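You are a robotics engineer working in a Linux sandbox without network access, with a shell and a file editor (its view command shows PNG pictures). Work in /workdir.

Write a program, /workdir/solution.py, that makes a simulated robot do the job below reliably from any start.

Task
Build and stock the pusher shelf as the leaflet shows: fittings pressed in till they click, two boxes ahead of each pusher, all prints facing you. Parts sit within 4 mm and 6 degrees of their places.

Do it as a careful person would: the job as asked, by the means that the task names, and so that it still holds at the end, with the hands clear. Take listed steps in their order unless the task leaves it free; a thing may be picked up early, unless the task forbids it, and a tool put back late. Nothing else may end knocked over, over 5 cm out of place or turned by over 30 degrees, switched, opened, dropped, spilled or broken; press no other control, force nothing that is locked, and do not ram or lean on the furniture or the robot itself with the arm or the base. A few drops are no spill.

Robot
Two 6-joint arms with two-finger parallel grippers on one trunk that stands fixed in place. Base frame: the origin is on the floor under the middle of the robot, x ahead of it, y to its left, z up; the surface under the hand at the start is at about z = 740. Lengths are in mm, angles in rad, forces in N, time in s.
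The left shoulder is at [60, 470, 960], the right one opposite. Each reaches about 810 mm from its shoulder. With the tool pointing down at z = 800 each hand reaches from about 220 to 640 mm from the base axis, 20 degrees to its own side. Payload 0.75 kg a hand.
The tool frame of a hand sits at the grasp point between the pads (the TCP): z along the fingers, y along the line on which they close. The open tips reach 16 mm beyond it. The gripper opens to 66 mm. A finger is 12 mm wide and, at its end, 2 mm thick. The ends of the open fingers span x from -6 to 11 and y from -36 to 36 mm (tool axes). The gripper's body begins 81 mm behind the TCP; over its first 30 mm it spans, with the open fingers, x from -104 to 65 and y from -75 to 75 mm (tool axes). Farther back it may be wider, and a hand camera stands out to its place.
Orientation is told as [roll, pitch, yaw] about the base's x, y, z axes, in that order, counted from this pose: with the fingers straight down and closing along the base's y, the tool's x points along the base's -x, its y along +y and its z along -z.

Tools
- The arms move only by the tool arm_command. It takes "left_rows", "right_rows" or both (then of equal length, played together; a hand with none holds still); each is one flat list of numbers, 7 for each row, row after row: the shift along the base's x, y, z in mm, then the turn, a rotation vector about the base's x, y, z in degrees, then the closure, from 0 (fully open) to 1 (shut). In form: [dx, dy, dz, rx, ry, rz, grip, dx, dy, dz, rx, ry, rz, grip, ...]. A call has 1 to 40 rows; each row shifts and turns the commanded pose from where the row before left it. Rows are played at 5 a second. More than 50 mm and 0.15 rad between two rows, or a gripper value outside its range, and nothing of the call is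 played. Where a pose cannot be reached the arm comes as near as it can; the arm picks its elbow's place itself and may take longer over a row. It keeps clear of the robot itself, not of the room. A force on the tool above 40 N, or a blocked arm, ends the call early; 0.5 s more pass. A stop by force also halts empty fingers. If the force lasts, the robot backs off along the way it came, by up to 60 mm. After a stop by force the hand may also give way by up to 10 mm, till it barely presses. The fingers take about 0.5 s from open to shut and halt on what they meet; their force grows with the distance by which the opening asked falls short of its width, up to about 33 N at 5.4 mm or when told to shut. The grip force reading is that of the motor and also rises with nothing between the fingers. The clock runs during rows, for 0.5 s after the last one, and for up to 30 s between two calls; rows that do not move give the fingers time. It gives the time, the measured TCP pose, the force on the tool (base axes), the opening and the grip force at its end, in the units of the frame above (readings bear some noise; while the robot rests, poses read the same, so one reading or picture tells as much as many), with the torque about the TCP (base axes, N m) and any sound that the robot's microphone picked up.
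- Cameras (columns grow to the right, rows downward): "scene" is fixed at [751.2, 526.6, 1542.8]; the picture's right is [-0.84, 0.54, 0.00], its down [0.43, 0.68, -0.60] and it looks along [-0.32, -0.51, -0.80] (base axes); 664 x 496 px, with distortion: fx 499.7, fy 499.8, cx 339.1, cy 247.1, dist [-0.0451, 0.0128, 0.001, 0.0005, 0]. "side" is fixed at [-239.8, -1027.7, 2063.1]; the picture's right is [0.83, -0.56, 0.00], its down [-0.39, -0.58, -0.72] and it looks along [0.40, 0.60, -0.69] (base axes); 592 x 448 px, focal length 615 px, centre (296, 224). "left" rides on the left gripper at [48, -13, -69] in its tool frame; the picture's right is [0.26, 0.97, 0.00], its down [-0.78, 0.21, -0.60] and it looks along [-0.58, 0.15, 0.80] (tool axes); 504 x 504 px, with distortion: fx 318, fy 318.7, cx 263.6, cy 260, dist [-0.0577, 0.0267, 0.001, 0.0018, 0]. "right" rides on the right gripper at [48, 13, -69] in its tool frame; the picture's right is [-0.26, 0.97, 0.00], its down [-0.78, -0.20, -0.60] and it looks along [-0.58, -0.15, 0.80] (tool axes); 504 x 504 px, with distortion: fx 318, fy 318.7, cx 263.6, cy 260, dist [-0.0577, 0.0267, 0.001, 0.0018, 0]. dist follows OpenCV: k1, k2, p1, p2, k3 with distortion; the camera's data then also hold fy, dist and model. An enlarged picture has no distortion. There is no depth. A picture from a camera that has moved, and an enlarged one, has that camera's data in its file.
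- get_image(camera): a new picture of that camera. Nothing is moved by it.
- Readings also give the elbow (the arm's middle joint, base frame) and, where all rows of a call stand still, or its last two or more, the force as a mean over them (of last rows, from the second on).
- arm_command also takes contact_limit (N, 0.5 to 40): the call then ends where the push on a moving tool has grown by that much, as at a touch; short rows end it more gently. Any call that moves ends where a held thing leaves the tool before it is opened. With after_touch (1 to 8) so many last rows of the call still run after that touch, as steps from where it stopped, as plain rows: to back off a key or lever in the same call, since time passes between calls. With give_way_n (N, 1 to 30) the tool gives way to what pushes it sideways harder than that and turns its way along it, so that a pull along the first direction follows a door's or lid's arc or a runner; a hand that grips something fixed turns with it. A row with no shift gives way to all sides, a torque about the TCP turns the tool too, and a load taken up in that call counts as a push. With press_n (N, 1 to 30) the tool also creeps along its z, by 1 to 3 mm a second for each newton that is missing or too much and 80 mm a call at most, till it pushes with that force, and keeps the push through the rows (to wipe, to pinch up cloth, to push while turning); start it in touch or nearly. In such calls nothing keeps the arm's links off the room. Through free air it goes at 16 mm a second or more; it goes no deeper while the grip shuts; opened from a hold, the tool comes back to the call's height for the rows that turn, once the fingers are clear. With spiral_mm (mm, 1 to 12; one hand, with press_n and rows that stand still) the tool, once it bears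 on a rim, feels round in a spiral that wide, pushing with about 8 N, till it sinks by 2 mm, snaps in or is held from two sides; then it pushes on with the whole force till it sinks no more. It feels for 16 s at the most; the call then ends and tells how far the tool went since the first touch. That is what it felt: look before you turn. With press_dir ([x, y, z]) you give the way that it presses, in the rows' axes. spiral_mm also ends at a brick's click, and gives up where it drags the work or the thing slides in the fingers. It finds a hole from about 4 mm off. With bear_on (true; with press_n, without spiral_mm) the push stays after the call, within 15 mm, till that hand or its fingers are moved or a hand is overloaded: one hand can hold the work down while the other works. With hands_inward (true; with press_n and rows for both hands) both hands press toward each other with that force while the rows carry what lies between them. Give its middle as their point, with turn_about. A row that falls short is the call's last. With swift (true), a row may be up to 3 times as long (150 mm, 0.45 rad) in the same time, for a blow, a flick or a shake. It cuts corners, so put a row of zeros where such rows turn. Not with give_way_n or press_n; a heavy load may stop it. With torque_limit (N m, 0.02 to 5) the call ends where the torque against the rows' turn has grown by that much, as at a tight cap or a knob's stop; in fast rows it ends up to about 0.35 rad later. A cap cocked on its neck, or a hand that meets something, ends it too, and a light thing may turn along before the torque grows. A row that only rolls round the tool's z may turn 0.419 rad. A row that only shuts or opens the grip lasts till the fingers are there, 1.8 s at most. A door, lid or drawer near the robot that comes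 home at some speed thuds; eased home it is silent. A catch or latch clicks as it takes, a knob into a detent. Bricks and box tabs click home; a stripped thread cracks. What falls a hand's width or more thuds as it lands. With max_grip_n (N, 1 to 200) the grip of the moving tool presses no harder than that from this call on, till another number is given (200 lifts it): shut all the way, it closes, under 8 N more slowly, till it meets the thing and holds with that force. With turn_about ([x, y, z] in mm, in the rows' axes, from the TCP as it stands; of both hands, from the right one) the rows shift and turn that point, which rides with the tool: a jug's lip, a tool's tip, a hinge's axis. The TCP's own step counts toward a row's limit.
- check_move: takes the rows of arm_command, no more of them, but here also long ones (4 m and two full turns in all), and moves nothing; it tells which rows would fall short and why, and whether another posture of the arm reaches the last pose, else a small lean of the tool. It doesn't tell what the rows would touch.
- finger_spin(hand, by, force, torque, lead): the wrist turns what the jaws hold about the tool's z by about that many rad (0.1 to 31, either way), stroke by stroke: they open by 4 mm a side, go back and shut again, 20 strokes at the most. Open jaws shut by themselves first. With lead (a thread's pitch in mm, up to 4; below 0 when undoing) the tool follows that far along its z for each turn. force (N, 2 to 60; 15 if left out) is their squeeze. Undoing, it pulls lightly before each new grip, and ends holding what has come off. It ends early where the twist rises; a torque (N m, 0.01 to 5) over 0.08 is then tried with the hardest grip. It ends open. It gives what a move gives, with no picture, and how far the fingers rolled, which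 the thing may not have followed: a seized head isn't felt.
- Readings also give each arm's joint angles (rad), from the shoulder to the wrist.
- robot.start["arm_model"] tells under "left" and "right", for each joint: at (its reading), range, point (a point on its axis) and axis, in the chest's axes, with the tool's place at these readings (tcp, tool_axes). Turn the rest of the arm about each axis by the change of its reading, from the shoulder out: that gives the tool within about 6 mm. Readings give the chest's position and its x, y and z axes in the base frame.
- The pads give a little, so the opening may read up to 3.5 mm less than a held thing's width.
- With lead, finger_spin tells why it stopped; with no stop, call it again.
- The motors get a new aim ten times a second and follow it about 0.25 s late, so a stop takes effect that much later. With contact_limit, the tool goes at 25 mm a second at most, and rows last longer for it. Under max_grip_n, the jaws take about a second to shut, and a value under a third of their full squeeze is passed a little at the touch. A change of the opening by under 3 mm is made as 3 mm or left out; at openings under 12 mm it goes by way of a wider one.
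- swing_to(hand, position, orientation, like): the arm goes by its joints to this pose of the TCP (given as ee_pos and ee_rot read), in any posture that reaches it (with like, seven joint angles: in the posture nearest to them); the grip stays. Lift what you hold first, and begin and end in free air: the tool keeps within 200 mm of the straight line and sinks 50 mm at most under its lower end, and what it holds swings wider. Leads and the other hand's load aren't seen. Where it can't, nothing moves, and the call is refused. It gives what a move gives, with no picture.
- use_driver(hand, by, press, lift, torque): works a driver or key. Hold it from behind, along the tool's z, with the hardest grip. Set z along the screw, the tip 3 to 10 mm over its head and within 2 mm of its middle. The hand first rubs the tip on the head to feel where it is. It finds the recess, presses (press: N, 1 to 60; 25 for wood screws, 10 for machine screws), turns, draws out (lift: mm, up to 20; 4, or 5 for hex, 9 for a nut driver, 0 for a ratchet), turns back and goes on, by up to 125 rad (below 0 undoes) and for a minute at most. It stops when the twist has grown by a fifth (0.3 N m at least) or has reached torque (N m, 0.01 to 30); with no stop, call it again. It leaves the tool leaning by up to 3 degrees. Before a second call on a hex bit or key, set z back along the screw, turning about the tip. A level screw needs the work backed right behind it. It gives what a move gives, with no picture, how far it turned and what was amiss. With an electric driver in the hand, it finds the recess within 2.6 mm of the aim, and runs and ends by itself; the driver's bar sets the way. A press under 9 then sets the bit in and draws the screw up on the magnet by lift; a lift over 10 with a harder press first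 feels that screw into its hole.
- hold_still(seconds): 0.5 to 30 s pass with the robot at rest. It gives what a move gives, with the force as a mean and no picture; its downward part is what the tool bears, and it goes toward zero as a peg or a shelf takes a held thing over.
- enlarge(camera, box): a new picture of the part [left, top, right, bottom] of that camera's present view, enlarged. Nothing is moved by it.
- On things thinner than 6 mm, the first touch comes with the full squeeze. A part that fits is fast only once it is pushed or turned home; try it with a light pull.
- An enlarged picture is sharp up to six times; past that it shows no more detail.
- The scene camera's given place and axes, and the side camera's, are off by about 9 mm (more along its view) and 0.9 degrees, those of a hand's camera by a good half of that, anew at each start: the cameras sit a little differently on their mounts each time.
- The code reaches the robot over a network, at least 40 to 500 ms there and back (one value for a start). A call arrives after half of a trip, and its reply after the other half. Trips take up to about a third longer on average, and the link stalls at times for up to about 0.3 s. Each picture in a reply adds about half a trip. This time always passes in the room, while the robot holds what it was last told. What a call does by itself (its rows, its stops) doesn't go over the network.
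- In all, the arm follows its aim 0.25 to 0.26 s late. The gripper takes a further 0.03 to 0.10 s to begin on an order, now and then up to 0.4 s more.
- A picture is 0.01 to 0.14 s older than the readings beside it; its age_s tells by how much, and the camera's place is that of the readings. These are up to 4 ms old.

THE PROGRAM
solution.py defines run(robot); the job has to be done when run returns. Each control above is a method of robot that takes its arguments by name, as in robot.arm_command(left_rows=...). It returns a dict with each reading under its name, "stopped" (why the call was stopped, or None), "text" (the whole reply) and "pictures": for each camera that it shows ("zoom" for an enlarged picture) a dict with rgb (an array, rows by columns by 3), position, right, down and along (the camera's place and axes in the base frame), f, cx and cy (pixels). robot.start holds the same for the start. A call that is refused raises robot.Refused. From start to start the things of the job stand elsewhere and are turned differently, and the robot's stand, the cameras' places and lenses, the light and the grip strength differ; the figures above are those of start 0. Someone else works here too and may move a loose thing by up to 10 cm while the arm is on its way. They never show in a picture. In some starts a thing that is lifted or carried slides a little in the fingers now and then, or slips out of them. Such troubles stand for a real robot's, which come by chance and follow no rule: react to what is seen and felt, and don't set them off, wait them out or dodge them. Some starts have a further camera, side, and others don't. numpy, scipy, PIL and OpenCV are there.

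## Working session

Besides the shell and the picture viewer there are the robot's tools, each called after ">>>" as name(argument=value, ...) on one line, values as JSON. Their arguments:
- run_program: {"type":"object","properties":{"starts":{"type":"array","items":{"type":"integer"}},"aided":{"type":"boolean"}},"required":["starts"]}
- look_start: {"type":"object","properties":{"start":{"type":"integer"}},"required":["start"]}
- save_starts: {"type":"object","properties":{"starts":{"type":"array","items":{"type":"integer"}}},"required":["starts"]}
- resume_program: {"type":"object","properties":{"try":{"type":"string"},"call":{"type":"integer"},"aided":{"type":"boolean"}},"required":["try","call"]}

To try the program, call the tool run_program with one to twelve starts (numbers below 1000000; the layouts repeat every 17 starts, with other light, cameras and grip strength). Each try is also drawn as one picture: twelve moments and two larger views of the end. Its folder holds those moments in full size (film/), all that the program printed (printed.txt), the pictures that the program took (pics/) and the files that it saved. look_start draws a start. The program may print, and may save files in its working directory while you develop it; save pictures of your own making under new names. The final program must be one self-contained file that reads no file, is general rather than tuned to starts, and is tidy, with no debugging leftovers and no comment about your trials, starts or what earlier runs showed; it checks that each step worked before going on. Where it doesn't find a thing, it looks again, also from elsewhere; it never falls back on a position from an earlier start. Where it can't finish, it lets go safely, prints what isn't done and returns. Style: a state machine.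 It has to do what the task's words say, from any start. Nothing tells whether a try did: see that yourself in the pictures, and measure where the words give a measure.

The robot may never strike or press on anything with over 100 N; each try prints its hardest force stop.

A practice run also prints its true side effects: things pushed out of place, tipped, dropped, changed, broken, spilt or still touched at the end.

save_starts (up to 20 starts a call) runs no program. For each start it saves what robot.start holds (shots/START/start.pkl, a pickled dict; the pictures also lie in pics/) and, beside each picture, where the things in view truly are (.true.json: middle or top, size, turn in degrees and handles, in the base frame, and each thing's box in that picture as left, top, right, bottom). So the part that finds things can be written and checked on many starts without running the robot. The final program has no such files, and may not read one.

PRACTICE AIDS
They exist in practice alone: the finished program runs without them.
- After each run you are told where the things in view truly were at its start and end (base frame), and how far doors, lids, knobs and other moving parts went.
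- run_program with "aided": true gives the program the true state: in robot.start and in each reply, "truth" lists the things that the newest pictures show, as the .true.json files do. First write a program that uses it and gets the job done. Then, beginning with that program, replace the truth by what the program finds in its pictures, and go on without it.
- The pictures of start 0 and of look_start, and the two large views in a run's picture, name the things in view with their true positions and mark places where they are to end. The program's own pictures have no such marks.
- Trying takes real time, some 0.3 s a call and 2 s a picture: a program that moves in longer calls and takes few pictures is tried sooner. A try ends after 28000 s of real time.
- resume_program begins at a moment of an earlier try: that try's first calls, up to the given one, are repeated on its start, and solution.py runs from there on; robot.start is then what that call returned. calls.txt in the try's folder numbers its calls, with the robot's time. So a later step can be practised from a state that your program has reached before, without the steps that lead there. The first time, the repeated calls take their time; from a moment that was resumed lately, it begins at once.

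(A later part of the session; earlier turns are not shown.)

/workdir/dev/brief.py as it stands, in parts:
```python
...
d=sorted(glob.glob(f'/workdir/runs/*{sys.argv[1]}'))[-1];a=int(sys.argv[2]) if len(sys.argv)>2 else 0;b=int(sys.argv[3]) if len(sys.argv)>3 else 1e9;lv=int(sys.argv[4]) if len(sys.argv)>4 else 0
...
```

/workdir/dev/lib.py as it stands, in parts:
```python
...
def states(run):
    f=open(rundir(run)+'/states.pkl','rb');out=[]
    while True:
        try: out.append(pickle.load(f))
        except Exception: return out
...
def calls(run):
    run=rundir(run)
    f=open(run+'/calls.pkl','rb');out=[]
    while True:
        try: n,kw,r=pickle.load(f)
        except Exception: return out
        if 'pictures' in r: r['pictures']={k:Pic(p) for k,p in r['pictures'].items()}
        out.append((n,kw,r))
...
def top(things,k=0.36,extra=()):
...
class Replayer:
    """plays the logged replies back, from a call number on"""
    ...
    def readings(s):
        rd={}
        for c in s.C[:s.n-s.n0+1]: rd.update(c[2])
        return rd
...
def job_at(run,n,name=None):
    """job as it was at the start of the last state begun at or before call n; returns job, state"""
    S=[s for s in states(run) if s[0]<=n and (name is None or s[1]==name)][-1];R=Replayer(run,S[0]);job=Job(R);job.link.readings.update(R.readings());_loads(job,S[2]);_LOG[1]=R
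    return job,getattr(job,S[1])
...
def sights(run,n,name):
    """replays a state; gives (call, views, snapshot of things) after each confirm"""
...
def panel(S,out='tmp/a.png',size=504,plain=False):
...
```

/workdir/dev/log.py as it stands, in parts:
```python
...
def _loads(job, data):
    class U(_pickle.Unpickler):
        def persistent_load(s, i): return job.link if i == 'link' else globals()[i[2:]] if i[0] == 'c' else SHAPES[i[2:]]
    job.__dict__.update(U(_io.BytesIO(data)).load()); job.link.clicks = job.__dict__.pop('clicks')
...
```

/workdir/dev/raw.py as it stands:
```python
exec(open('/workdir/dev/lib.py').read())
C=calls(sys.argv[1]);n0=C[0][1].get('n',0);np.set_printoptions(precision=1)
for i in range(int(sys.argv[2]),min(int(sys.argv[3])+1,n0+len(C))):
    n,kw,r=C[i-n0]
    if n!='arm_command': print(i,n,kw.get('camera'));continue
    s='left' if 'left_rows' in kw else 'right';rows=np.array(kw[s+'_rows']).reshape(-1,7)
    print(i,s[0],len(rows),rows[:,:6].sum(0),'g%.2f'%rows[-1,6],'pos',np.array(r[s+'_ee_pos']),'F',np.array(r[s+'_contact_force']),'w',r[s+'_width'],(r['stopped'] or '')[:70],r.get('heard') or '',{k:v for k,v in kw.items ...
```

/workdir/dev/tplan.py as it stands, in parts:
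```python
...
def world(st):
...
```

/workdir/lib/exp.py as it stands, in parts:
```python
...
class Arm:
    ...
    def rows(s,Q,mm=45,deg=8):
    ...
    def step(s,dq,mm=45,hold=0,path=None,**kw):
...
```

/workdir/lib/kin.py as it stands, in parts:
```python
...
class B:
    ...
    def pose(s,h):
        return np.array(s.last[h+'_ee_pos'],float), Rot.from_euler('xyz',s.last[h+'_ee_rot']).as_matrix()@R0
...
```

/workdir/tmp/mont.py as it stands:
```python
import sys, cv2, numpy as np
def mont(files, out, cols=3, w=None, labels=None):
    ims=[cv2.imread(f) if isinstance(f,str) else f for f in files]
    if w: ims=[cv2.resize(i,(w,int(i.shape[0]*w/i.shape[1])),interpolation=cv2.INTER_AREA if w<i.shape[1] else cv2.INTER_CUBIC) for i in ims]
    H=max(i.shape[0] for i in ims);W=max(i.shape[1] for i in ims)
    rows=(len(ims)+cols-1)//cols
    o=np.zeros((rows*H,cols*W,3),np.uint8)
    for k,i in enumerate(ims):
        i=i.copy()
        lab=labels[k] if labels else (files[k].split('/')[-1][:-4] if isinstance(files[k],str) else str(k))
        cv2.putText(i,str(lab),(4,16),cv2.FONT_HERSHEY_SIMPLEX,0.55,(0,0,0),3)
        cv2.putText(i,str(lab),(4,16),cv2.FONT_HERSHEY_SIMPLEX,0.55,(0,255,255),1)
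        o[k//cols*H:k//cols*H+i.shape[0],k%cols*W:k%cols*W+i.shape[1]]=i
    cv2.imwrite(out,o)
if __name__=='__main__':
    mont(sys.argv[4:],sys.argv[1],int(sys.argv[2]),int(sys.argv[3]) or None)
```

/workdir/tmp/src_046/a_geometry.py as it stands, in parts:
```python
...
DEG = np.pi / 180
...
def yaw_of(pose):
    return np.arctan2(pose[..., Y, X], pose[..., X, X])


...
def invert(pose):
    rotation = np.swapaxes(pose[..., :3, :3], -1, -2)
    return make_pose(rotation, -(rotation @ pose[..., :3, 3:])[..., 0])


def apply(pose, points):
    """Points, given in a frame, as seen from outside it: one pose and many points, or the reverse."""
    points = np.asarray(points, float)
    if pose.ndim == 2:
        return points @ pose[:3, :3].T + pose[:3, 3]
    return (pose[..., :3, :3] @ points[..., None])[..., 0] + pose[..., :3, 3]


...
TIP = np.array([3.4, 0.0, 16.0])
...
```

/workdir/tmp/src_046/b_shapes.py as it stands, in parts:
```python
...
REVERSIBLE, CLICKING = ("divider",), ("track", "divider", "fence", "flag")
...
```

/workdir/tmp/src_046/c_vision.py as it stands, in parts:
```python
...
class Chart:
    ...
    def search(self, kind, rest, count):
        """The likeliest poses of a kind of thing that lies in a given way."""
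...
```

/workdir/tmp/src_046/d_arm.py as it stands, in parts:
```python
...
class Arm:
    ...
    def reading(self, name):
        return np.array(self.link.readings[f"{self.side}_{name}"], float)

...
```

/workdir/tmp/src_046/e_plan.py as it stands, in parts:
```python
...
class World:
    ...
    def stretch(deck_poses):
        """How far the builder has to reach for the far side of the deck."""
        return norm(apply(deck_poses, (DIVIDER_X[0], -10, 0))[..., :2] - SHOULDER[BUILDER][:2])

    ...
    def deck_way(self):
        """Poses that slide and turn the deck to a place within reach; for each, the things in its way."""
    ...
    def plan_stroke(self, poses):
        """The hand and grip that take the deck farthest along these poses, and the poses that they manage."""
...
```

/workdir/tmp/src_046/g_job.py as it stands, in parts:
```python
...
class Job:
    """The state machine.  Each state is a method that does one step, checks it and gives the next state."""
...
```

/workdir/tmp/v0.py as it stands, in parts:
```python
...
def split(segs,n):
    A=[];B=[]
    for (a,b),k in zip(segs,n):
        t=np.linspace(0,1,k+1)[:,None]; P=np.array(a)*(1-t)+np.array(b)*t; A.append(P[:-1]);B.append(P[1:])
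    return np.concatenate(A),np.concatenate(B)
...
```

View /workdir/tmp/a.png

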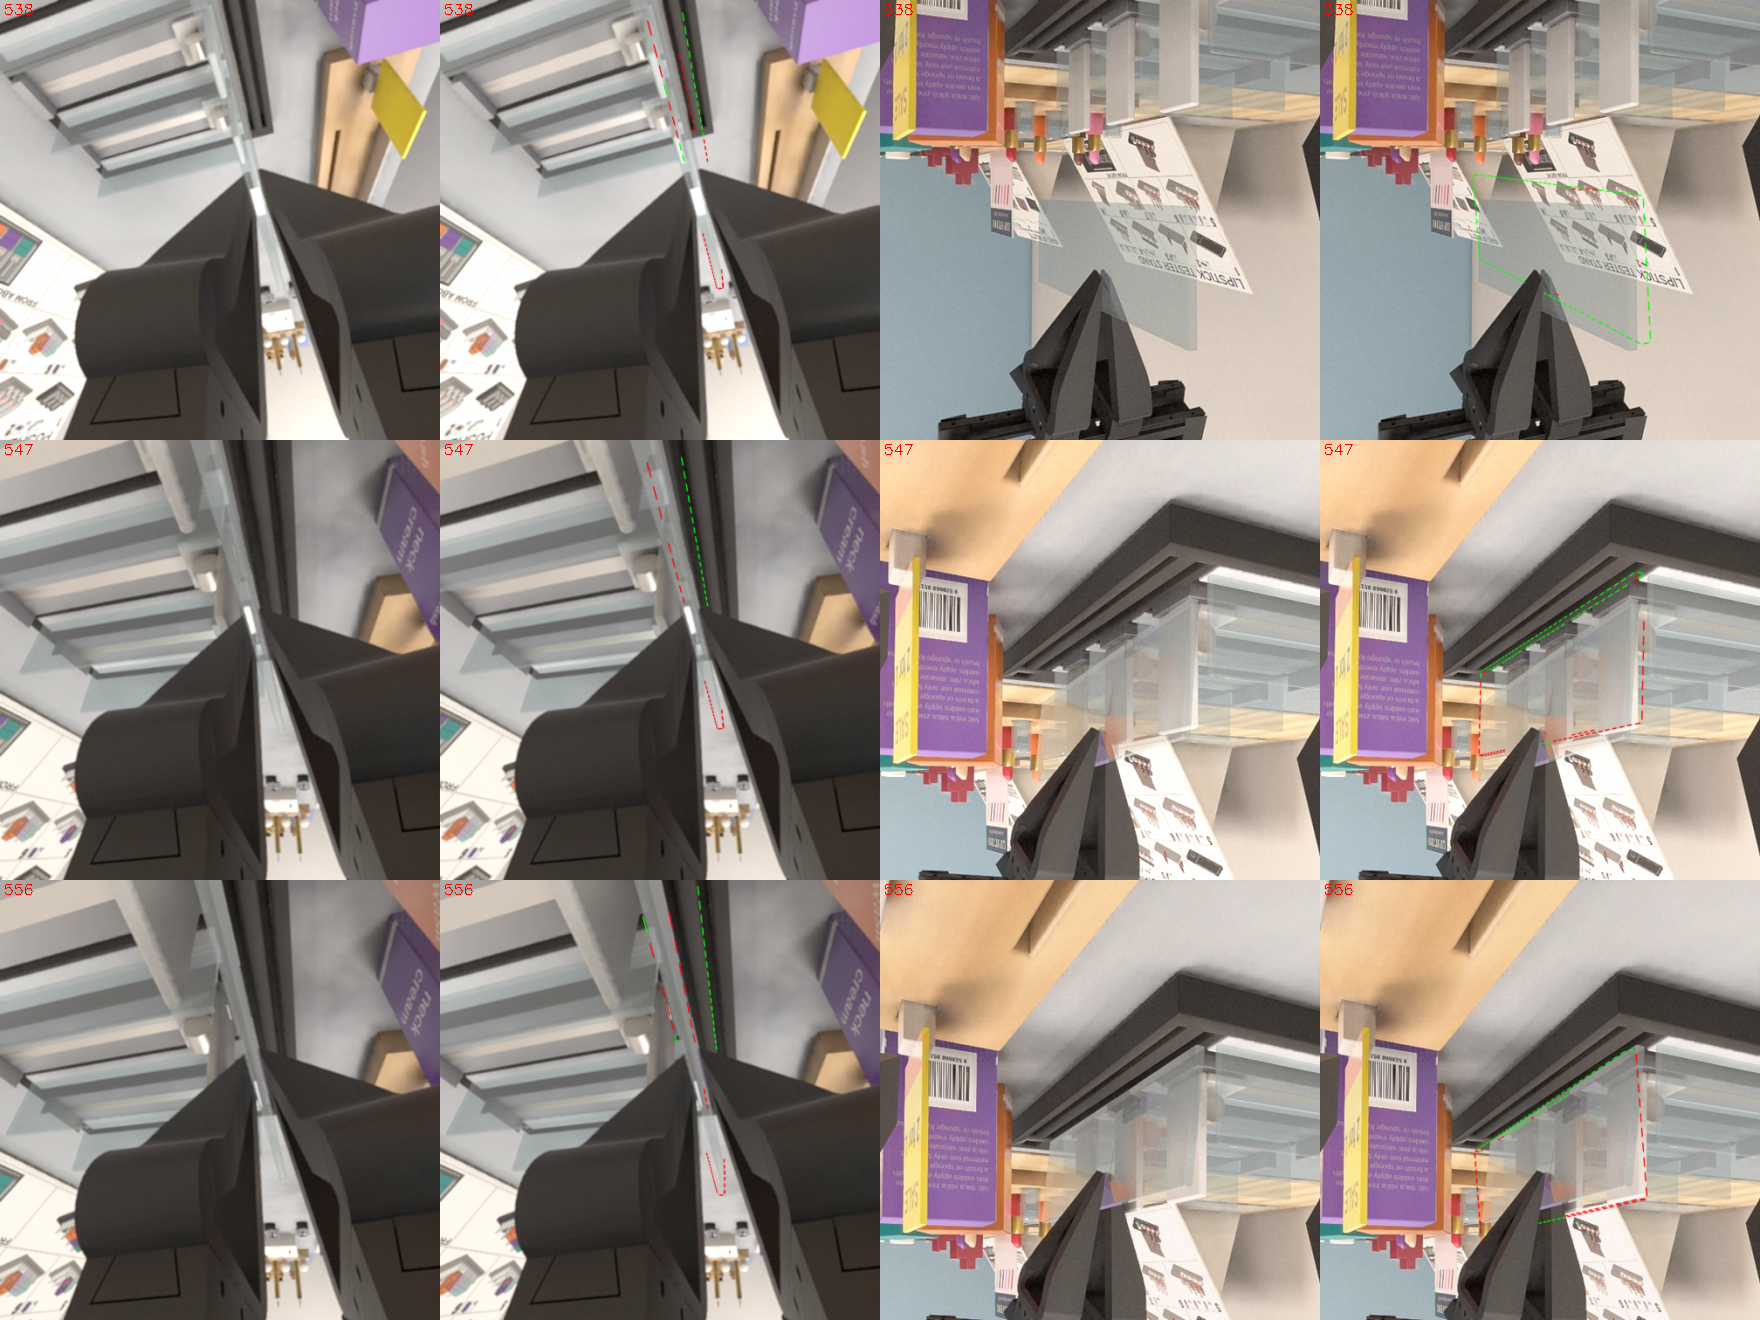

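```bash
cd /workdir; python3 - <<'E'
import re,glob,numpy as np
np.set_printoptions(suppress=True,precision=1,linewidth=200)
D={}
for f in sorted(glob.glob('runs/046*/log.txt')):
    st=None;pressed=False
    for l in open(f):
        if l[0]=='[':
            w=l.split();st=w[2]
            if st=='reach': kind=w[3]+re.findall(r"'(?:left|right)', ([\d.]+)",l)[-1];pressed=False
        if ' push ' in l: pressed=True
        m=re.search(r'hand \[(.*?)\]',l)
        if m and st in('insert','fit_in','stock'): D.setdefault((kind,st,pressed),[]).append(np.array(m.group(1).split(),float))
for k in sorted(D): a=np.array(D[k]);print(k,len(a),'rms',np.sqrt((a**2).mean(0)),'max',abs(a).max(0))
E
python3 dev/brief.py 046_start17 216 371 1;  python3 dev/brief.py 046_start32 953 1050 1
```

```text
('divider2.4', 'fit_in', False) 27 rms [3.9 0.3 3.7 0.7 2.4 0.5] max [12.4  0.6  9.3  1.5  8.5  1.1]
('divider2.4', 'fit_in', True) 2 rms [1.8 0.4 1.8 0.2 1.  0.3] max [2.6 0.4 2.  0.3 1.4 0.3]
('divider2.4', 'insert', False) 17 rms [4.1 0.3 3.1 0.6 2.2 0.3] max [12.4  0.6  7.1  1.5  8.9  0.7]
('fence4', 'fit_in', False) 5 rms [0.8 0.6 4.2 2.3 2.2 1.1] max [1.6 1.1 8.6 5.  4.6 2.4]
('fence4', 'fit_in', True) 32 rms [1.7 1.8 6.1 3.8 7.8 1.7] max [ 4.2  3.4 11.5 10.9 20.   6. ]
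('fence4', 'insert', False) 3 rms [0.9 1.  5.1 3.1 2.8 1.7] max [1.4 1.3 7.8 5.3 4.  2.7]
('fence4', 'insert', True) 5 rms [0.9 2.1 5.  5.5 8.1 2.4] max [ 1.4  3.5  9.3  8.6 17.8  5. ]
('flag10', 'fit_in', False) 1 rms [0.6 0.1 0.1 1.2 0.1 0.4] max [0.6 0.1 0.1 1.2 0.1 0.4]
('flag10', 'fit_in', True) 1 rms [0.2 0.3 0.5 1.3 0.4 0.8] max [0.2 0.3 0.5 1.3 0.4 0.8]
('flag10', 'insert', False) 1 rms [0.1 0.6 1.2 1.8 0.4 0. ] max [0.1 0.6 1.2 1.8 0.4 0. ]
('orange28', 'insert', False) 2 rms [0.2 0.4 0.7 1.5 1.6 0.9] max [0.3 0.4 0.7 1.9 2.3 1.1]
('orange28', 'stock', False) 6 rms [1.3 0.7 0.7 1.2 0.4 0.7] max [1.7 1.  1.3 1.7 0.8 0.9]
('purple28', 'insert', False) 2 rms [1.6 0.2 2.5 0.8 1.1 1.5] max [2.  0.3 3.3 1.1 1.5 1.8]
('purple28', 'stock', False) 4 rms [0.8 0.5 3.1 0.9 0.8 0.7] max [1.1 0.7 4.5 1.4 0.9 1.2]
('strip3', 'fit_in', False) 3 rms [5.  0.6 0.4 0.5 0.4 0.2] max [5.3 0.7 0.7 0.6 0.5 0.2]
('strip3', 'fit_in', True) 1 rms [5.  0.5 1.  0.9 0.  0.1] max [5.  0.5 1.  0.9 0.  0.1]
('strip3', 'insert', False) 1 rms [3.3 0.7 0.3 1.4 0.  1.2] max [3.3 0.7 0.3 1.4 0.  1.2]
('teal28', 'insert', False) 2 rms [0.8 0.3 1.3 1.8 3.5 1.3] max [1.1 0.4 1.7 2.5 4.7 1.7]
('teal28', 'stock', False) 6 rms [1.1 0.4 1.  0.7 0.9 0.7] max [1.3 0.6 1.4 1.1 1.4 1.2]
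('track3.5', 'fit_in', False) 3 rms [1.2 0.2 1.9 0.4 1.5 0.4] max [2.  0.3 2.3 0.6 1.9 0.5]
('track3.5', 'fit_in', True) 3 rms [1.1 0.2 1.7 1.3 1.5 0.6] max [1.9 0.3 2.7 1.6 1.8 0.9]
('track3.5', 'insert', False) 3 rms [1.2 0.1 1.8 0.3 1.7 0.3] max [2.1 0.2 2.5 0.5 2.1 0.5]
('track30', 'fit_in', False) 22 rms [0.7 0.2 1.2 1.1 1.  0.3] max [1.9 0.3 3.3 1.8 2.5 0.8]
('track30', 'fit_in', True) 13 rms [0.8 0.1 1.4 1.4 1.3 0.4] max [2.  0.3 3.3 2.3 2.5 0.8]
('track30', 'insert', False) 16 rms [0.7 0.2 1.3 0.9 0.9 0.3] max [2.  0.3 3.3 1.6 2.6 0.9]
('track30', 'insert', True) 1 rms [1.  0.  1.6 1.6 1.7 0.7] max [1.  0.  1.6 1.6 1.7 0.7]

[216 t=409] reach track left track score 15 [(right, 3.5, 8)] h1 h1
 225:pick 226 take width 2.7 tip [309.7 -409.6 787.8]
 227:insert S[2.1 -2.7 15.6 -0.8 -2.4 0.2]
 232:fit_in h5 S[1 0.3 8.1 0.3 0.1 0.2] h3 P8@60.6 S[-0.2 0.6 2.2 0.3 0.6 -0.5]
 251:press_home h0 P7@23.2 P10@22.7 P14@22.6 P20@22.4 P21@22.4 P26@22.4 P30@22.3
 264:check S[0.1 -0.2 2.1 0.6 -1.1 0.1]
 267:press_home h0 P9@23.7 P11@23.5 P14@23.4 P18@23.2 P22@23.1 P25@23.0 P29@23.0 P34@22.7
 280:check S[-0.1 -0.3 2.2 0.6 -1.2 0.1]
 283:press_home h2 P10@23.2 P11@23.2 P16@23.1 P20@22.9 P23@22.9 P26@22.9 P30@22.8
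 297:check S[0.1 -0.3 2.1 0.6 -1.1 0]
[300 t=567] reach track left track score 15 [(right, 3.5, 15)] h2 h1
 310:pick 311 take width 2.7 tip [412.1 -1.5 804.7]
 312:insert S[-2.6 -0.9 19.9 1 -0.9 0.6]
 316:fit_in h0 S[-0.5 0.6 9.4 0.1 0.3 0] P7@61.2 S[-0.5 -0.8 2.8 0.7 0.4 0.2]
 327:press_home h0 P6@22.7 P11@21.8 P14@21.6 P18@21.5 P22@21.6 P25@21.5 P29@21.6 P34@21.6
 341:check S[-0.3 0.3 2.1 0.6 -1.3 0.2]
 344:press_home h0 P5@23.9 P10@23.6 P12@23.1 P15@23.0 P21@22.9 P24@22.9 P28@22.8 P33@22.7
 357:check S[0.2 -0.1 2.2 0.6 -1.3 0.2]
 360:press_home h1 P5@24.1 P12@23.0 P15@23.0 P17@23.0 SNAP P22@22.7
[371 t=692] reach divider None score 18 [(left, 2.4, 0)]
 S[1 0.5 0.6 0.7 -0.4 0.1]
[953 t=2084] reach strip price strip score 26 [(right, 3, 15)] h1 h3
 965:pick 966 take width 1.9 tip [351.2 82.9 773.7]
 967:insert S[-1.6 -3.9 145.6 12.8 0.5 0.7]
 971:fit_in h6 S[-1.5 -3.1 16.1 14.7 0.1 -1.4] h3 S[0.4 -3 11.8 15.6 -0.9 -1.3] h1 S[0.1 -0.8 14 13.3 0.3 1.5] h1 P11@34.7 S[-1.1 0.3 4.3 12.4 0.2 -0.1]
 999:check S[-1.2 -0.1 2 5.7 0.1 0.2]
 1002:press_home h0 P7@44.3 P13@44.1
 1011:check S[0 0.9 1.1 4.7 -0.1 -0.1]
[1014 t=2209] reach flag flag score 27 [(right, 10, 0)] h0 h0
 1022:pick 1023 take width 9.0 tip [366.6 -56.4 760.8]
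 1024:insert S[0.7 0.8 108.4 -2.1 0.1 -0.3]
 1028:fit_in h0 S[0 0.5 13.6 0.6 -0.1 -0.3] P19@29.5 P23@29.4 P25@29.3 S[0.8 0 8.2 0.4 -1 -0.4] SNAP P6@21.7 P10@21.7 P12@21.6 P17@21.6 P20@21.5 P21@21.5 P28@21.3
 1050:park
```

```bash
cd /workdir; export OMP_NUM_THREADS=1 OPENBLAS_NUM_THREADS=1; cat > tmp/v.py <<'E'
exec(open('/workdir/dev/lib.py').read())
np.set_printoptions(precision=1)
for run in sys.argv[1:]:
    C=calls(run);SS=states(run);R=Replayer(run)
    for k,s in enumerate(SS[:-1]):
        if s[1]!='press_home': continue
        R.n=s[0];job=Job(R);job.link.readings.update(R.readings());_loads(job,s[2]);th=job.plan.thing
        if th.kind not in CLICKING: continue
        a=job.builder;rows=[]
        for i in range(s[0]+1,SS[k+1][0]+1):
            job.link.readings.update(C[i][2]);rows.append((a.reading('contact_force'),a.tool,C[i][2].get('heard')))
        i=next((i for i,r in enumerate(rows) if r[2]),None);ok=i is not None
        j=i-1 if ok else int(np.argmax([r[0][2] for r in rows]))
        F,T,_=rows[j];D=job.world.deck.pose
        print(run[-2:],s[0],job.plan.step.name,'SNAP' if ok else '----','F deck',D[:3,:3].T@F,'tip',apply(invert(D@job.plan.legs[0].target)@T,TIP),'z',D[:3,:3].T@T[:3,Z]*57,'y',D[:3,:3].T@T[:3,Y])
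E
python3 tmp/v.py 046_start17 046_start19 046_start26 046_start27 046_start31 046_start32;  python3 - <<'E'
exec(open('/workdir/dev/lib.py').read())
r='046_start17'
S=sights(r,264,'check')+sights(r,357,'check')
panel(S,plain=True,size=440)
E
```

```text
17 151 right track SNAP F deck [-0.8  1.6 16.7] tip [-0.1 -2.2 11.1] z [ -3.2   3.7 -56.8] y [ 1.  -0.  -0.1]
17 205 middle track SNAP F deck [-1.6  0.3 14.2] tip [-0.7 -0.5 11.4] z [ -6.7   7.  -56.2] y [ 1.   0.1 -0.1]
17 251 left track ---- F deck [-15.9  15.1  30.1] tip [ 2.8 -1.7 11. ] z [-13.8  13.1 -53.8] y [0.1 1.  0.2]
17 267 left track ---- F deck [-7.2  5.  33.8] tip [ 3.1 -4.  11.7] z [-13.7  12.2 -54. ] y [0.1 1.  0.2]
17 283 left track ---- F deck [-8.7  7.6 30.4] tip [ 3.2 -1.7 11.8] z [-13.7  12.8 -53.8] y [0.1 1.  0.2]
17 327 left track ---- F deck [-9.6  8.7 33.6] tip [ 3.9 -2.2 10.2] z [-13.4  12.4 -54. ] y [0.1 1.  0.2]
17 344 left track ---- F deck [-12.4  11.7  32.9] tip [ 1.8 -0.9 11.6] z [-13.4  12.8 -53.9] y [0.1 1.  0.2]
17 360 left track SNAP F deck [-0.6 -0.2 16.9] tip [ 1.2  0.3 11.9] z [-13.6  12.9 -53.8] y [0.1 1.  0.2]
19 221 right track SNAP F deck [ 0.   1.2 13.9] tip [-0.6 -0.7 12. ] z [ -2.7   4.3 -56.8] y [ 1.  -0.1 -0.1]
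19 257 middle track SNAP F deck [-3.2  3.4 17.3] tip [-0.5  0.1 12.5] z [ -5.9   8.1 -56.1] y [-1.   0.   0.1]
19 299 left track SNAP F deck [-1.5  3.3 17.7] tip [-1.2 -0.8 13.2] z [-12.7  14.6 -53.6] y [ 1.   0.  -0.2]
19 630 fence ---- F deck [ 0.8 -0.2 30.6] tip [ 0.1 -0.6 62.1] z [ -2.7  14.3 -55.1] y [-1.  -0.2 -0. ]
26 235 right track SNAP F deck [-1.4  1.7 15.6] tip [ 0.2  0.2 12. ] z [ -3.5   9.1 -56.2] y [ 0.9 -0.3 -0.1]
26 280 middle track SNAP F deck [ 1.3 -3.6 11.6] tip [-0.7 -0.9 12.4] z [ -6.7  12.7 -55.2] y [ 1.  -0.2 -0.2]
26 322 left track SNAP F deck [-3.9  4.  18.7] tip [-0.2 -1.6 12.6] z [-10.1  16.4 -53.6] y [ 1.  -0.1 -0.2]
26 524 divider 3 SNAP F deck [-1.4  2.  13.4] tip [ 0.4  0.3 45.9] z [ -4.1   9.2 -56.1] y [ 0.2 -1.  -0.2]
27 396 right track SNAP F deck [ 3.7 -5.5 12.8] tip [ 0.3  0.5 12.3] z [  0.2  -0.1 -57. ] y [ 1. -0.  0.]
27 437 middle track SNAP F deck [ 1.   0.2 17. ] tip [-0.6 -0.8 12.9] z [ -6.6   7.5 -56.1] y [-0.9  0.3  0.1]
27 479 left track SNAP F deck [-0.1 -0.  16.9] tip [ 1.2 -1.2 13. ] z [-13.8  13.2 -53.7] y [0.1 1.  0.2]
31 428 right track SNAP F deck [-1.6  3.  15. ] tip [-0.3 -0.6 11.6] z [ -2.8   4.3 -56.8] y [ 1.  -0.1 -0.1]
31 485 middle track SNAP F deck [-1.8  2.2 15.5] tip [-0.3 -1.  11.6] z [ -5.7   7.8 -56.2] y [ 1.  -0.1 -0.1]
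31 541 left track SNAP F deck [-3.5  1.9 17.7] tip [-1.2 -1.4 12.1] z [ -9.8  11.2 -55. ] y [ 1.   0.  -0.2]
32 217 right track SNAP F deck [ 0.2  1.2 11.4] tip [ 0.2 -0.1 12.8] z [ -2.6   4.5 -56.8] y [ 1.  -0.2 -0.1]
32 256 middle track SNAP F deck [-2.3  0.8 15.1] tip [-1.2  1.1 13.1] z [ -6.    7.9 -56.1] y [-1.   0.1  0.1]
32 294 left track SNAP F deck [-2.5  3.1 15.1] tip [-1.8 -1.4 13.6] z [-12.5  14.5 -53.7] y [ 1.   0.  -0.2]
32 405 divider 3 SNAP F deck [-2.6  2.9 11.2] tip [ 0.2  1.1 47.9] z [ -3.    4.3 -56.8] y [ 0.4 -0.9 -0.1]
```

View /workdir/tmp/a.png

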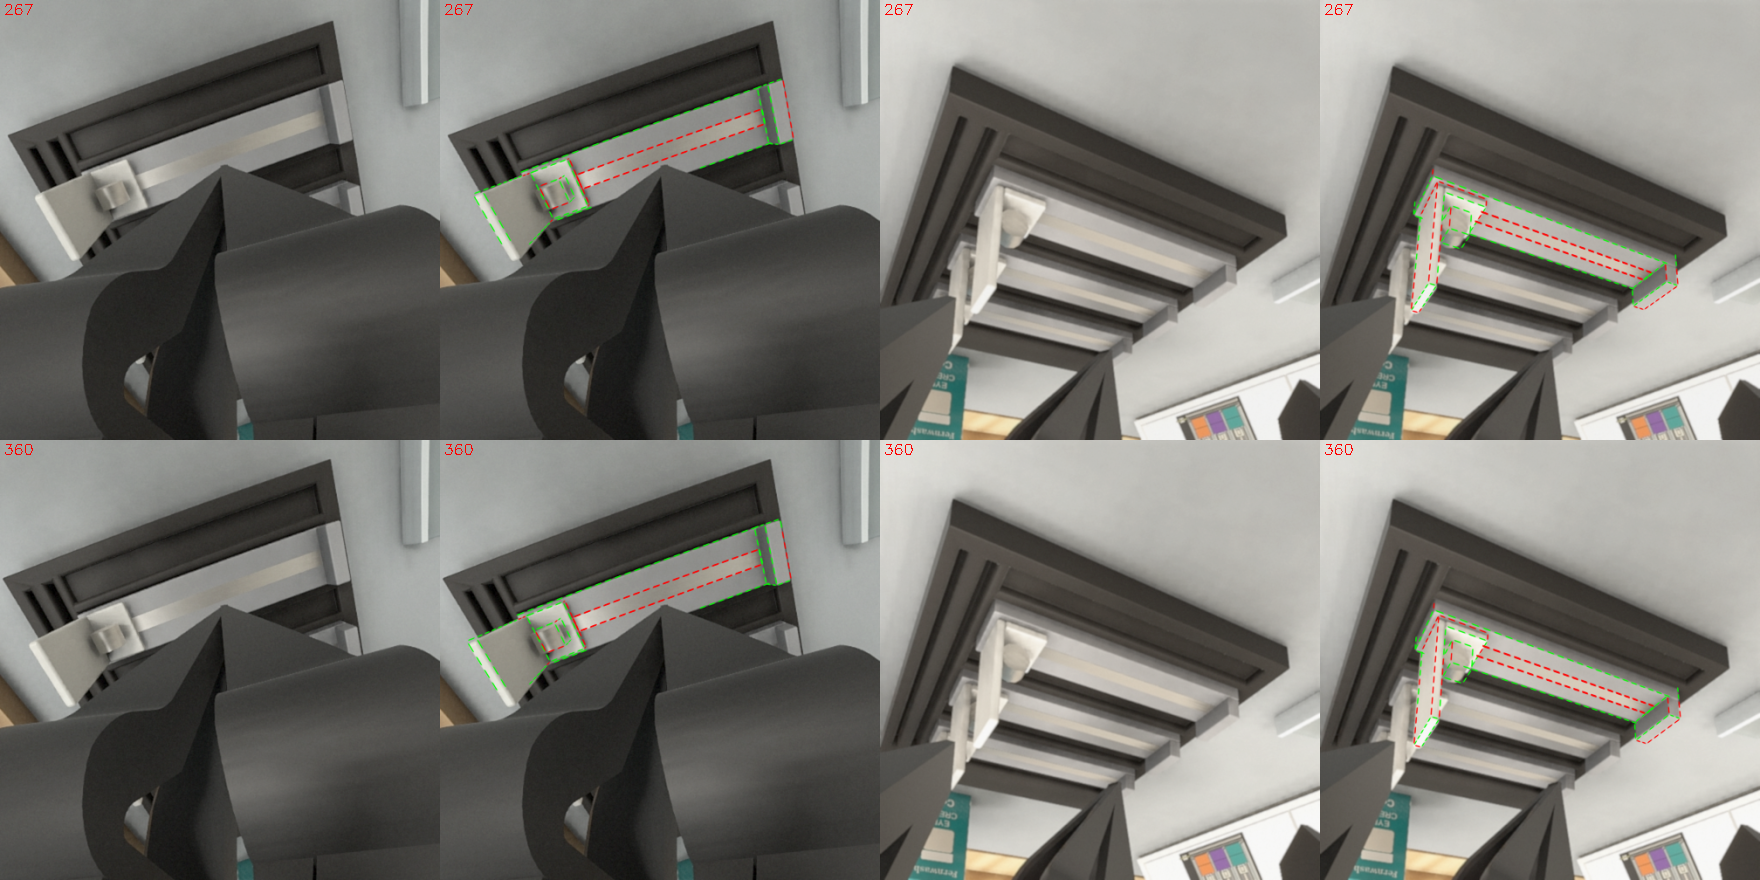

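```bash
cd /workdir; export OMP_NUM_THREADS=1 OPENBLAS_NUM_THREADS=1; sed -n 3,24p runs/046_start31/log.txt | cut -c1-200;  python3 dev/brief.py 046_start31 305 383 2 | cut -c1-250; python3 dev/brief.py 046_start31 449 470 1; python3 dev/raw.py 046_start31 459 467; python3 dev/brief.py 046_start26 345 381 2 | cut -c1-250; python3 dev/raw.py 046_start26 352 359
```

```text
     deck [608.5  78.8 748. ] -146 
     teal [ 372.7 -210.3  781. ] -148 
     orange [ 421.8 -155.5  781. ] 0 
     purple [357.7 -68.8 781. ] 156 
     stand [369.1 120.5 747.5] -88 
     purple [397.2 411.8 781. ] 126 
     orange [403.3 293.7 781. ] -97 
     fence [388.3 151.  771.5] -88 
     strip [348.3 149.9 764. ] -88 
     flag [372.3   8.5 778.5] -88 
     divider [506.2 314.4 745.7] 98 
     track [ 604.9 -301.2  755.8] -55 
     track [ 631.5 -182.2  755.8] 92 
     divider [587.3 248.9 753.5] 90 
     teal [482.5 421.4 781. ] -91 
     track [ 598.  -127.8  755.8] -85 
     leaflet [871.2  84.6 868.8] -89 
     offsets [array([ 0.7, -0. , -0.6, -2.4, -0.1, -1.3]), array([ 0.2,  0.1, -0.4, -1.5, -0.9, -1. ])] cpu 172
[64 t=109] search 
      try 71 [-0.9  1.   0. ]      try 71 [-23.8 -14.4   0. ]      try 71 [-12.3  -6.7   0. ]      try 71 [10.6  8.7  0. ]      try 71 [22.  16.5  0. ]      try 71 [ 6.3 -9.4  0. ]      try 71 [-8.  1
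      try 62 [0.4 1.2 0. ]      try 62 [  1.2 -10.2   0. ]      try 61 [-3.1  9.6  0. ]    94 measure st61 de71 pu68 or57 fe44 st65 fl42 di58 d=[ 0.2 -0.6  0.   0.   0.  -0.2] drift [-1  1  0  0 -8 -8
    94 measure te75 or67 d=[ 0.3 -0.2  0.   0.   0.  -0.4] drift [ 0 -2 -1 -2  1  3] [ 0 -2 -1 -2  1  3] [ 0 -2 -1 -2  1  3] [ 0 -2 -1 -2  1  3] 0.2s

   306 measure de79 tr71 fe4 d=[-0.2 0.6 4 -1.8 0 0] drift [1 0 1 2 2 1] 0.1s
   try 79 [-1.4 -1.8 0] try 42 [5 8.1 0] try 34 [0 3.6 0] try 79 [-0.9 11 0] try 32 [-0.1 5.5 0] try 79 [10.5 -1.2 0] try 79 [-13.3 -2.4 0] 310 measure de79 tr60 fe7 d=[-0.7 0.4 0 0 0 -0.3] drift [-1 1 0 !!choose there is no way to go on with the lef
 310:recover
 312:search
   try 72 [1.5 0.3 0] try 72 [1.4 -27.3 0] try 72 [1.4 -13.5 0] try 72 [1.6 14.1 0] try 72 [1.7 27.9 0] try 72 [14.4 0.2 0] try 72 [-11.3 0.4 0] 344 measure de71 te60 or66 pu70 st62 fl41 tr50 fe46 d=[0.1
   try 64 [1.7 1.9 0] try 64 [2 -10.6 0] try 64 [1.4 14.3 0] 344 measure st56 de70 pu72 or57 st68 fl50 di59 d=[-3.7 -2.9 0 0 0 -0.1] drift [3 0 -2 0 2 -2] [3 0 -2 0 2 -2] [0 -2 3 1 0 3] [0 -2 3 1 0 3] 1.
   344 measure te62 de72 or70 fe49 d=[-0.5 -0.4 0 0 0 -0.1] drift [1 1 1 0 -7 -3] [3 -2 -3 0 7 6] [3 -2 -3 0 7 6] [1 1 1 0 -7 -3] 0.8s
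   344 measure or68 de75 te62 pu72 fe42 d=[-1.2 -1 0 0 0 -0.2] drift [0 1 -1 8 -4 -1] [5 -6 8 0 -3 6] [5 -6 8 0 -3 6] [5 -6 8 0 -3 6] 1.0s
   344 measure pu74 de75 or67 st65 fl48 d=[-0.1 0.3 0 0 0 0.4] drift [0 0 -1 8 -1 0] [5 -4 6 0 -2 3] [5 -4 6 0 -2 3] [5 -4 6 0 -2 3] 0.9s
   344 measure pu70 or62 di60 te66 d=[1.4 -0.4 0 0 0 0.3] drift [4 4 2 -10 -3 -4] [4 4 2 -10 -3 -4] [4 4 2 -10 -3 -4] [2 0 -1 3 -2 -1] 0.3s
   344 measure or48 st51 pu59 st53 di57 d=[3.6 -2.1 0 0 0 -1.7] drift [1 2 5 -7 -13 -1] [1 2 5 -7 -13 -1] [1 2 5 -7 -13 -1] [1 2 5 -7 -13 -1] 0.3s
   344 measure st65 st65 fl48 d=[-0.9 -1.4 -1.8 0.3 0.3 0.6] drift [1 -2 -2 0 -6 -4] [-1 0 -1 -5 -1 4] [1 -2 -2 0 -6 -4] 0.2s
   344 measure fl48 de71 pu69 st66 st75 d=[-3.9 -3.9 -0.3 0 1.2 -0.3] drift [0 1 -1 4 -3 0] [3 -2 2 0 -1 2] [0 1 -1 4 -3 0] [3 -2 2 0 -1 2] 0.9s
   344 measure di60 st53 pu56 di63 te45 di62 di57 d=[-1.4 -0.6 0 0 0 0.1] drift [0 3 7 -3 -13 -1] [0 3 7 -3 -13 -1] [0 3 7 -3 -13 -1] [0 3 7 -3 -13 -1] 0.6s
   344 measure tr59 tr59 tr58 fe39 d=[-1.5 -0.7 0 0 0 -0.2] drift [1 -2 6 1 0 4] [1 -2 6 1 0 4] [1 -2 6 1 0 4] [1 -2 6 1 0 4] 0.5s
   344 measure tr57 de79 tr61 tr60 fe40 d=[2.2 0.5 0 0 0 0] drift [1 -3 5 0 -2 5] [1 -3 5 0 -2 5] [1 -3 5 0 -2 5] [1 -3 5 0 -2 5] 1.1s
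   344 measure di63 di63 di63 d=[-0.7 -4.2 0 0 0 0.5] drift [-4 6 5 14 -13 -2] [-4 6 5 14 -13 -2] [-4 6 5 14 -13 -2] [-4 6 5 14 -13 -2] 0.3s
   344 measure te70 pu68 di58 di60 d=[-3 -4.3 0 0 0 -0.8] drift [2 2 1 -5 -1 -8] [2 2 1 -5 -1 -8] [2 2 1 -5 -1 -8] [2 -1 0 3 0 -2] 0.3s
   344 measure tr59 te71 tr57 tr58 fe40 d=[-0.9 0.1 0 0 0 0.1] drift [0 -3 5 2 -1 4] [0 -3 5 2 -1 4] [0 -3 5 2 -1 4] [0 -3 5 2 -1 4] 0.7s
   344 measure di60 di55 di69 di53 d=[0.2 2.7 0 0 0 0.1] drift [2 1 0 2 -1 3] [2 1 0 2 -1 3] [2 0 0 2 1 -3] [2 0 0 2 1 -3] 0.4s
   344 measure di61 di59 te67 di55 d=[-1.5 0.4 0 0 0 -0.9] drift [1 3 0 -1 4 -11] [1 3 0 -1 4 -11] [1 3 0 -1 4 -11] [2 0 0 6 0 -1] 0.3s
   344 measure fe43 de76 te65 or67 tr55 tr57 tr59 d=[-0.6 1.6 0 0 0 0.4] drift [5 -5 5 2 -1 4] [5 -5 5 2 -1 4] [5 -5 5 2 -1 4] [0 0 -1 5 0 0] 1.6s !!choose there is no way to go on with the left track
 344:recover
 344:search
   try 72 [1.1 -3.2 0] try 72 [0.6 -30.4 0] try 72 [0.8 -16.8 0] try 72 [1.3 10.5 0] try 72 [1.6 24.1 0] try 72 [13.8 -3.1 0] try 72 [-11.7 -3.3 0] 374 measure de72 te75 or69 pu73 st69 tr50 fe35 fl50 d=[
   try 64 [2.6 -2.2 0] try 65 [3.1 -14.5 0] try 65 [2.1 10 0] 374 measure st62 de69 pu69 st69 di61 or54 fl42 d=[2 2.9 0 0 0 -0.5] drift [3 0 -1 -4 -12 -8] [3 0 -1 -4 -12 -8] [-4 -4 1 1 4 5] [-4 -4 1 1 4 
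   374 measure te74 de74 or67 tr61 fe30 d=[0.7 -0.6 0 0 0 -0.6] drift [1 -6 6 0 -2 4] [1 -6 6 0 -2 4] [1 -6 6 0 -2 4] [1 -6 6 0 -2 4] 0.9s
   374 measure or67 de71 te71 pu74 fe25 d=[-0.5 0.6 0 0 0 0.2] drift [3 -5 4 0 0 3] [3 -5 4 0 0 3] [3 -5 4 0 0 3] [0 -2 -2 4 -5 -1] 0.8s
   374 measure pu63 de68 or62 st61 fl34 d=[2 1.1 0 0 0 -0.1] drift [1 -3 -1 -1 -1 3] [4 -1 -2 -7 -7 -1] [1 -3 -1 -1 -1 3] [4 -1 -2 -7 -7 -1] 0.7s
   374 measure pu69 te71 or59 d=[3.4 -1.8 0 0 0 -1.2] drift [-1 -1 -4 -3 -5 -4] [-1 -1 -4 -3 -5 -4] [-1 -1 -4 -3 -5 -4] [-1 0 0 2 1 2] 0.2s
   374 measure st74 st64 or55 fl37 d=[0.9 -1.9 0.1 -0.2 -0.3 0.3] drift [0 -4 -4 -3 -4 -1] [0 -4 -4 -3 -4 -1] [-1 -2 -2 -2 -5 -3] 0.2s
   374 measure di50 st52 pu71 di47 te68 di50 di60 or43 d=[-6.1 5.4 0 0 0 0.9] drift [4 1 0 -6 -2 6] [4 1 0 -6 -2 6] [4 1 0 -6 -2 6] [4 1 0 -6 -2 6] 0.7s
   374 measure tr60 tr56 tr58 fe35 d=[-0.3 -3.1 0 0 0 0] drift [1 -3 5 0 0 3] [1 -3 5 0 0 3] [1 -3 5 0 0 3] [1 -3 5 0 0 3] 0.6s
   374 measure tr54 de71 tr60 tr55 fe31 d=[1.8 0.1 0 0 0 -0.1] drift [-1 -5 5 0 -1 3] [-1 -5 5 0 -1 3] [-1 -5 5 0 -1 3] [-1 -5 5 0 -1 3] 1.1s
   374 measure di55 di55 di55 d=[-1 -2.4 0 0 0 0.1] drift [-3 5 5 5 -9 -2] [-3 5 5 5 -9 -2] [-3 5 5 5 -9 -2] [-3 5 5 5 -9 -2] 0.3s
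   374 measure te67 pu64 di61 di59 d=[1.8 0.7 0 0 0 0.2] drift [1 2 -1 -7 -3 1] [1 2 -1 -7 -3 1] [1 2 -1 -7 -3 1] [1 2 -1 -7 -3 1] 0.3s
   374 measure tr62 te71 tr61 tr58 fe36 d=[-2.1 -0.3 0 0 0 0] drift [-1 -4 7 1 0 3] [-1 -4 7 1 0 3] [-1 -4 7 1 0 3] [-1 -4 7 1 0 3] 0.7s
   374 measure di65 di55 di61 di62 d=[-0.2 3.1 0 0 0 0.1] drift [0 3 1 1 0 8] [0 3 1 1 0 8] [0 3 1 1 0 8] 0.3s
   374 measure di59 di58 te67 di60 d=[1.1 1.6 0 0 0 -0.2] drift [2 3 2 -4 -2 7] [2 3 2 -4 -2 7] [2 3 2 -4 -2 7] [2 -1 0 2 0 -6] 0.4s
   374 measure fe27 de72 te75 or69 tr56 tr50 tr55 d=[0 0 0 0 0 0] drift [2 -1 0 2 0 -6] [2 -1 0 2 0 -6] [2 -1 0 2 0 -6] [2 3 2 -4 -2 7] 1.5s
   374 measure or47 st59 pu67 st71 di51 d=[1.9 -2.6 0 0 0 0.1] drift [1 -7 -4 -4 -11 3] [1 -7 -4 -4 -11 3] [1 -7 -4 -4 -11 3] [1 -7 -4 -4 -11 3] 0.3s
   374 measure fl48 de66 pu68 st67 st86 d=[-5.6 -2.7 -0.3 0.1 -0.3 -0.5] drift [-1 -2 -3 0 -2 -6] [3 -1 -1 -1 -1 4] [-1 -2 -3 0 -2 -6] [3 -1 -1 -1 -1 4] 0.9s
[374 t=749] reach deck None score 20 [(right, 41, 15)]
   try 67 [-0.6 -2.6 0] try 45 [-0.2 3.2 0] try 43 [0.2 3.9 0] try 67 [-0.1 10.5 0] try 42 [0.1 4.6 0] try 68 [11.5 -2.3 0] try 67 [-12.7 -2.9 0] 377 measure de68 tr62 d=[-0.2 -0.1 0 0 0 0] drift [0 0 0 
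   379 measure de64 d=[1 0.4 0 0 0 -0.3] drift [0 -1 0 5 2 0] 0.2s h0[1.2 0.1 1] h3[-0.5 -0.7 -2.3]
 383:slide_deck

 449:insert S[-0.5 -3.9 20.6 1.7 -1.5 -0.3]
 454:fit_in h3 S[0.1 0.1 7.5 -0.6 -0.2 -0.1] P9@21.0 S[-2.4 2.1 9.2 -0.7 0.2 -0.3] !!fit_in the right arm cannot reach that far
 466:recover
 467:insert
459 get_image right
460 enlarge left
461 r 9 [ -3.   -2.3 -24.4  -0.8   1.   -0.1] g1.00 pos [ 519.8 -102.6  777.2] F [-7.1 -5.4  3.7] w 28.7   
462 r 4 [-2.6 -2.2 -8.5 -0.6  0.7  0. ] g1.00 pos [ 519.7 -102.7  777. ] F [-2.3 -1.3  8.8] w 28.7   
463 r 4 [ 4.5  5.9 20.2  1.3 -1.4  0.4] g1.00 pos [ 521.8 -100.5  784.9] F [-8.1 -5.9  0.4] w 28.7   
464 get_image right
465 enlarge left
466 r 1 [0. 0. 0. 0. 0. 0.] g1.00 pos [ 516.  -105.9  776. ] F [13.8 10.2  4.5] w 28.7   {'press_n': 10, 'spiral_mm': 4, 'press_dir': [0, 0, -1]}
467 r 6 [ 1.5  0.6 59.7  0.5 -0.9 -0.1] g1.00 pos [ 504.5 -113.7  808. ] F [ 2.5  2.  -2.6] w 28.7   
 h3[0.1 1.2 -3.4]
 345:pick 346 take width 43.1 tip [497.9 240.6 742.5]
 347:hand_over
   try 35 [-2.5 -1.2 4.6] try 32 [-1.6 0.1 4.9] try 35 [-0.9 0.5 6.2] 353 measure di38 d=[1.3 0.3 -2 0.4 -1.2 0.7] drift [-2 3 1 -1 -9 2] [2 -4 -2 -2 0 0] hand [0.8 0.7 3 -0.6 -3 0] 0.1s h0[-0.5 -0.3 -1.9] h2[0.9 -0.5 3.8] !!hand_over the right hand 
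 358:recover
 360:hand_over
   try 30 [0 2.7 -0.7] try 28 [0 0 -0] try 30 [1.8 2.8 1.4] 365 measure di32 fl59 d=[1 0.6 -0.3 -0.2 -0.7 -0.1] drift [-5 1 -2 6 -11 -1] [0 -1 0 -1 1 -1] hand [-0.7 0.8 5.1 3.4 2 0.3] 0.2s h0[-0.2 0.5 0.7] h0[-0.5 0.4 -0.3] !!hand_over the right hand
 368:recover
 370:hand_over
   try 28 [0 0 -0] try 26 [0 0 -0] try 42 [4.8 -4 -4.9] 376 measure di46 fl71 d=[3.7 2.3 1.8 3.5 -1.9 3.3] drift [-3 1 -2 6 -10 1] [-3 -3 -2 -7 3 0] hand [-14.3 1.1 3.6 -3.8 -12.7 -1.1] 0.1s h0[-0.5 0.4 2] h0[0.7 0.7 1.1] 379 take width 2.2 tip [383 
 381:insert
352 get_image right
353 get_image left
354 r 4 [-4.6 42.3 -1.4  1.2 -2.9  2. ] g0.72 pos [ 355.8 -103.5  935.5] F [-3.2 -2.1  1.3] w 18.0   
355 r 5 [-2.7 20.9 -6.8 -0.2  0.4 -0.1] g0.72 pos [357.9 -84.7 928.7] F [-3.3 -3.7  2.5] w 17.8   
356 r 2 [-6.2 -1.5 -4.7 -0.7  1.1  0.4] g0.72 pos [351.7 -81.9 927.1] F [ 0.4 -0.9  1.3] w 18.0   
357 r 2 [ 1.5 -0.9 -4.1 -1.  -1.4 -0.1] g0.72 pos [352.1 -82.4 923.9] F [ 1.1 -0.2  3.1] w 17.6   
358 r 1 [0. 0. 0. 0. 0. 0.] g1.00 pos [351.2 -83.2 921.6] F [-0.3 -0.5  0.5] w 0.0   
359 r 1 [0. 0. 0. 0. 0. 0.] g0.85 pos [351.7 -82.9 921.7] F [ 0.1 -0.5  1.4] w 9.9   
```

```bash
cd /workdir; export OMP_NUM_THREADS=1 OPENBLAS_NUM_THREADS=1; cat > tmp/v.py <<'E'
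exec(open('/workdir/dev/lib.py').read())
print(calls('046_start31')[466][2]['text'][:700])
r='046_start26'
S=sights(r,347,'hand_over')+sights(r,360,'hand_over')+sights(r,370,'hand_over')
panel(S,plain=True,size=440)
job,st=job_at('046_start31',310,'choose');w=job.world
print(w.deck.pose[:2,3],yaw_of(w.deck.pose)/DEG,w.stretch(w.deck.pose))
poses,bl=w.deck_way();print(len(poses),poses[-1,:2,3],[[t.kind for t in b] for b in bl]);print(w.plan_stroke(poses))
cv2.imwrite('tmp/b.png',top(w.things,0.7))
E
python3 tmp/v.py
```

```text
time: 959.4
left_ee_pos: [433.9, 79.3, 841.7]
left_ee_rot: [0.276, -0.937, -1.361]
left_contact_force: [-0.4, 0.2, 1.1]
left_mean force: [-0.03, 0.43, 0.92]
left_torque: [-0.05, 0.05, -0.02]
left_width: 65.8
left_finger_force: 0.0
left_joint angles: [0.716, 0.51, 0.0, 1.972, 2.393, 0.377, -2.808]
left_elbow: [210.1, 340.1, 1192.9]
right_ee_pos: [516.0, -105.9, 776.0]
right_ee_rot: [-0.059, -0.054, -3.133]
right_contact_force: [13.8, 10.2, 4.5]
right_mean force: [0.42, 0.28, 8.76]
right_torque: [-0.04, 0.05, -0.07]
right_width: 28.7
right_finger_force: 33.8
right_joint angles: [0.646, 1.087, 0.0, 0.724, 0.082, 1.339, -2.522]
right_elbow: [293.9, -292.9, 1047.2]
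right hand out of reach, approa
ended the right hand has missed the divider
ended the right hand has missed the divider
[532.2 -97.2] -90.46102005801619 660.5220839787027
4 [ 524. -120.] [[], [], [], ['fence']]
Plan(score=np.float64(19.704296352240792), thing=<__main__.Thing object at 0x7faf8a78d2d0>, step=None, legs=[Leg(side='right', grip=Grip(pose=array([[  0. ,  -1. ,   0. , -14.1],
       [ -0.8,   0. ,   0.6,  -7. ],
       [ -0.6,   0. ,  -0.8,  29.5],
       [  0. ,   0. ,   0. ,   1. ]]), width=41, opening=52, merit=np.float64(-3.7929938779914947)), target=array([[[  -0. ,    1. ,    0. ,  532.2],
        [  -1. ,   -0. ,    0. ,  -97.2],
        [   0. ,    0. ,    1. ,  740. ],
        [   0. ,    0. ,    0. ,    1. ]],

       [[  -0. ,    1. ,    0. ,  529.5],
        [  -1. ,   -0. ,    0. , -104.8],
        [   0. ,    0. ,    1. ,  740. ],
        [   0. ,    0. ,    0. ,    1. ]],

       [[  -0. ,    1. ,    0. ,  526.7],
        [  -1. ,   -0. ,    0. , -112.4],
        [   0. ,    0. ,    1. ,  740. ],
        [   0. ,    0. ,    0. ,    1. ]],

       [[   0. ,    1. ,    0. ,  524. ],
        [  -1. ,    0. ,    0. , -120. ],
        [   0. ,    0. ,    1. ,  740. ],
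        [   0. ,    0. ,    0. ,    1. ]]]))])
```

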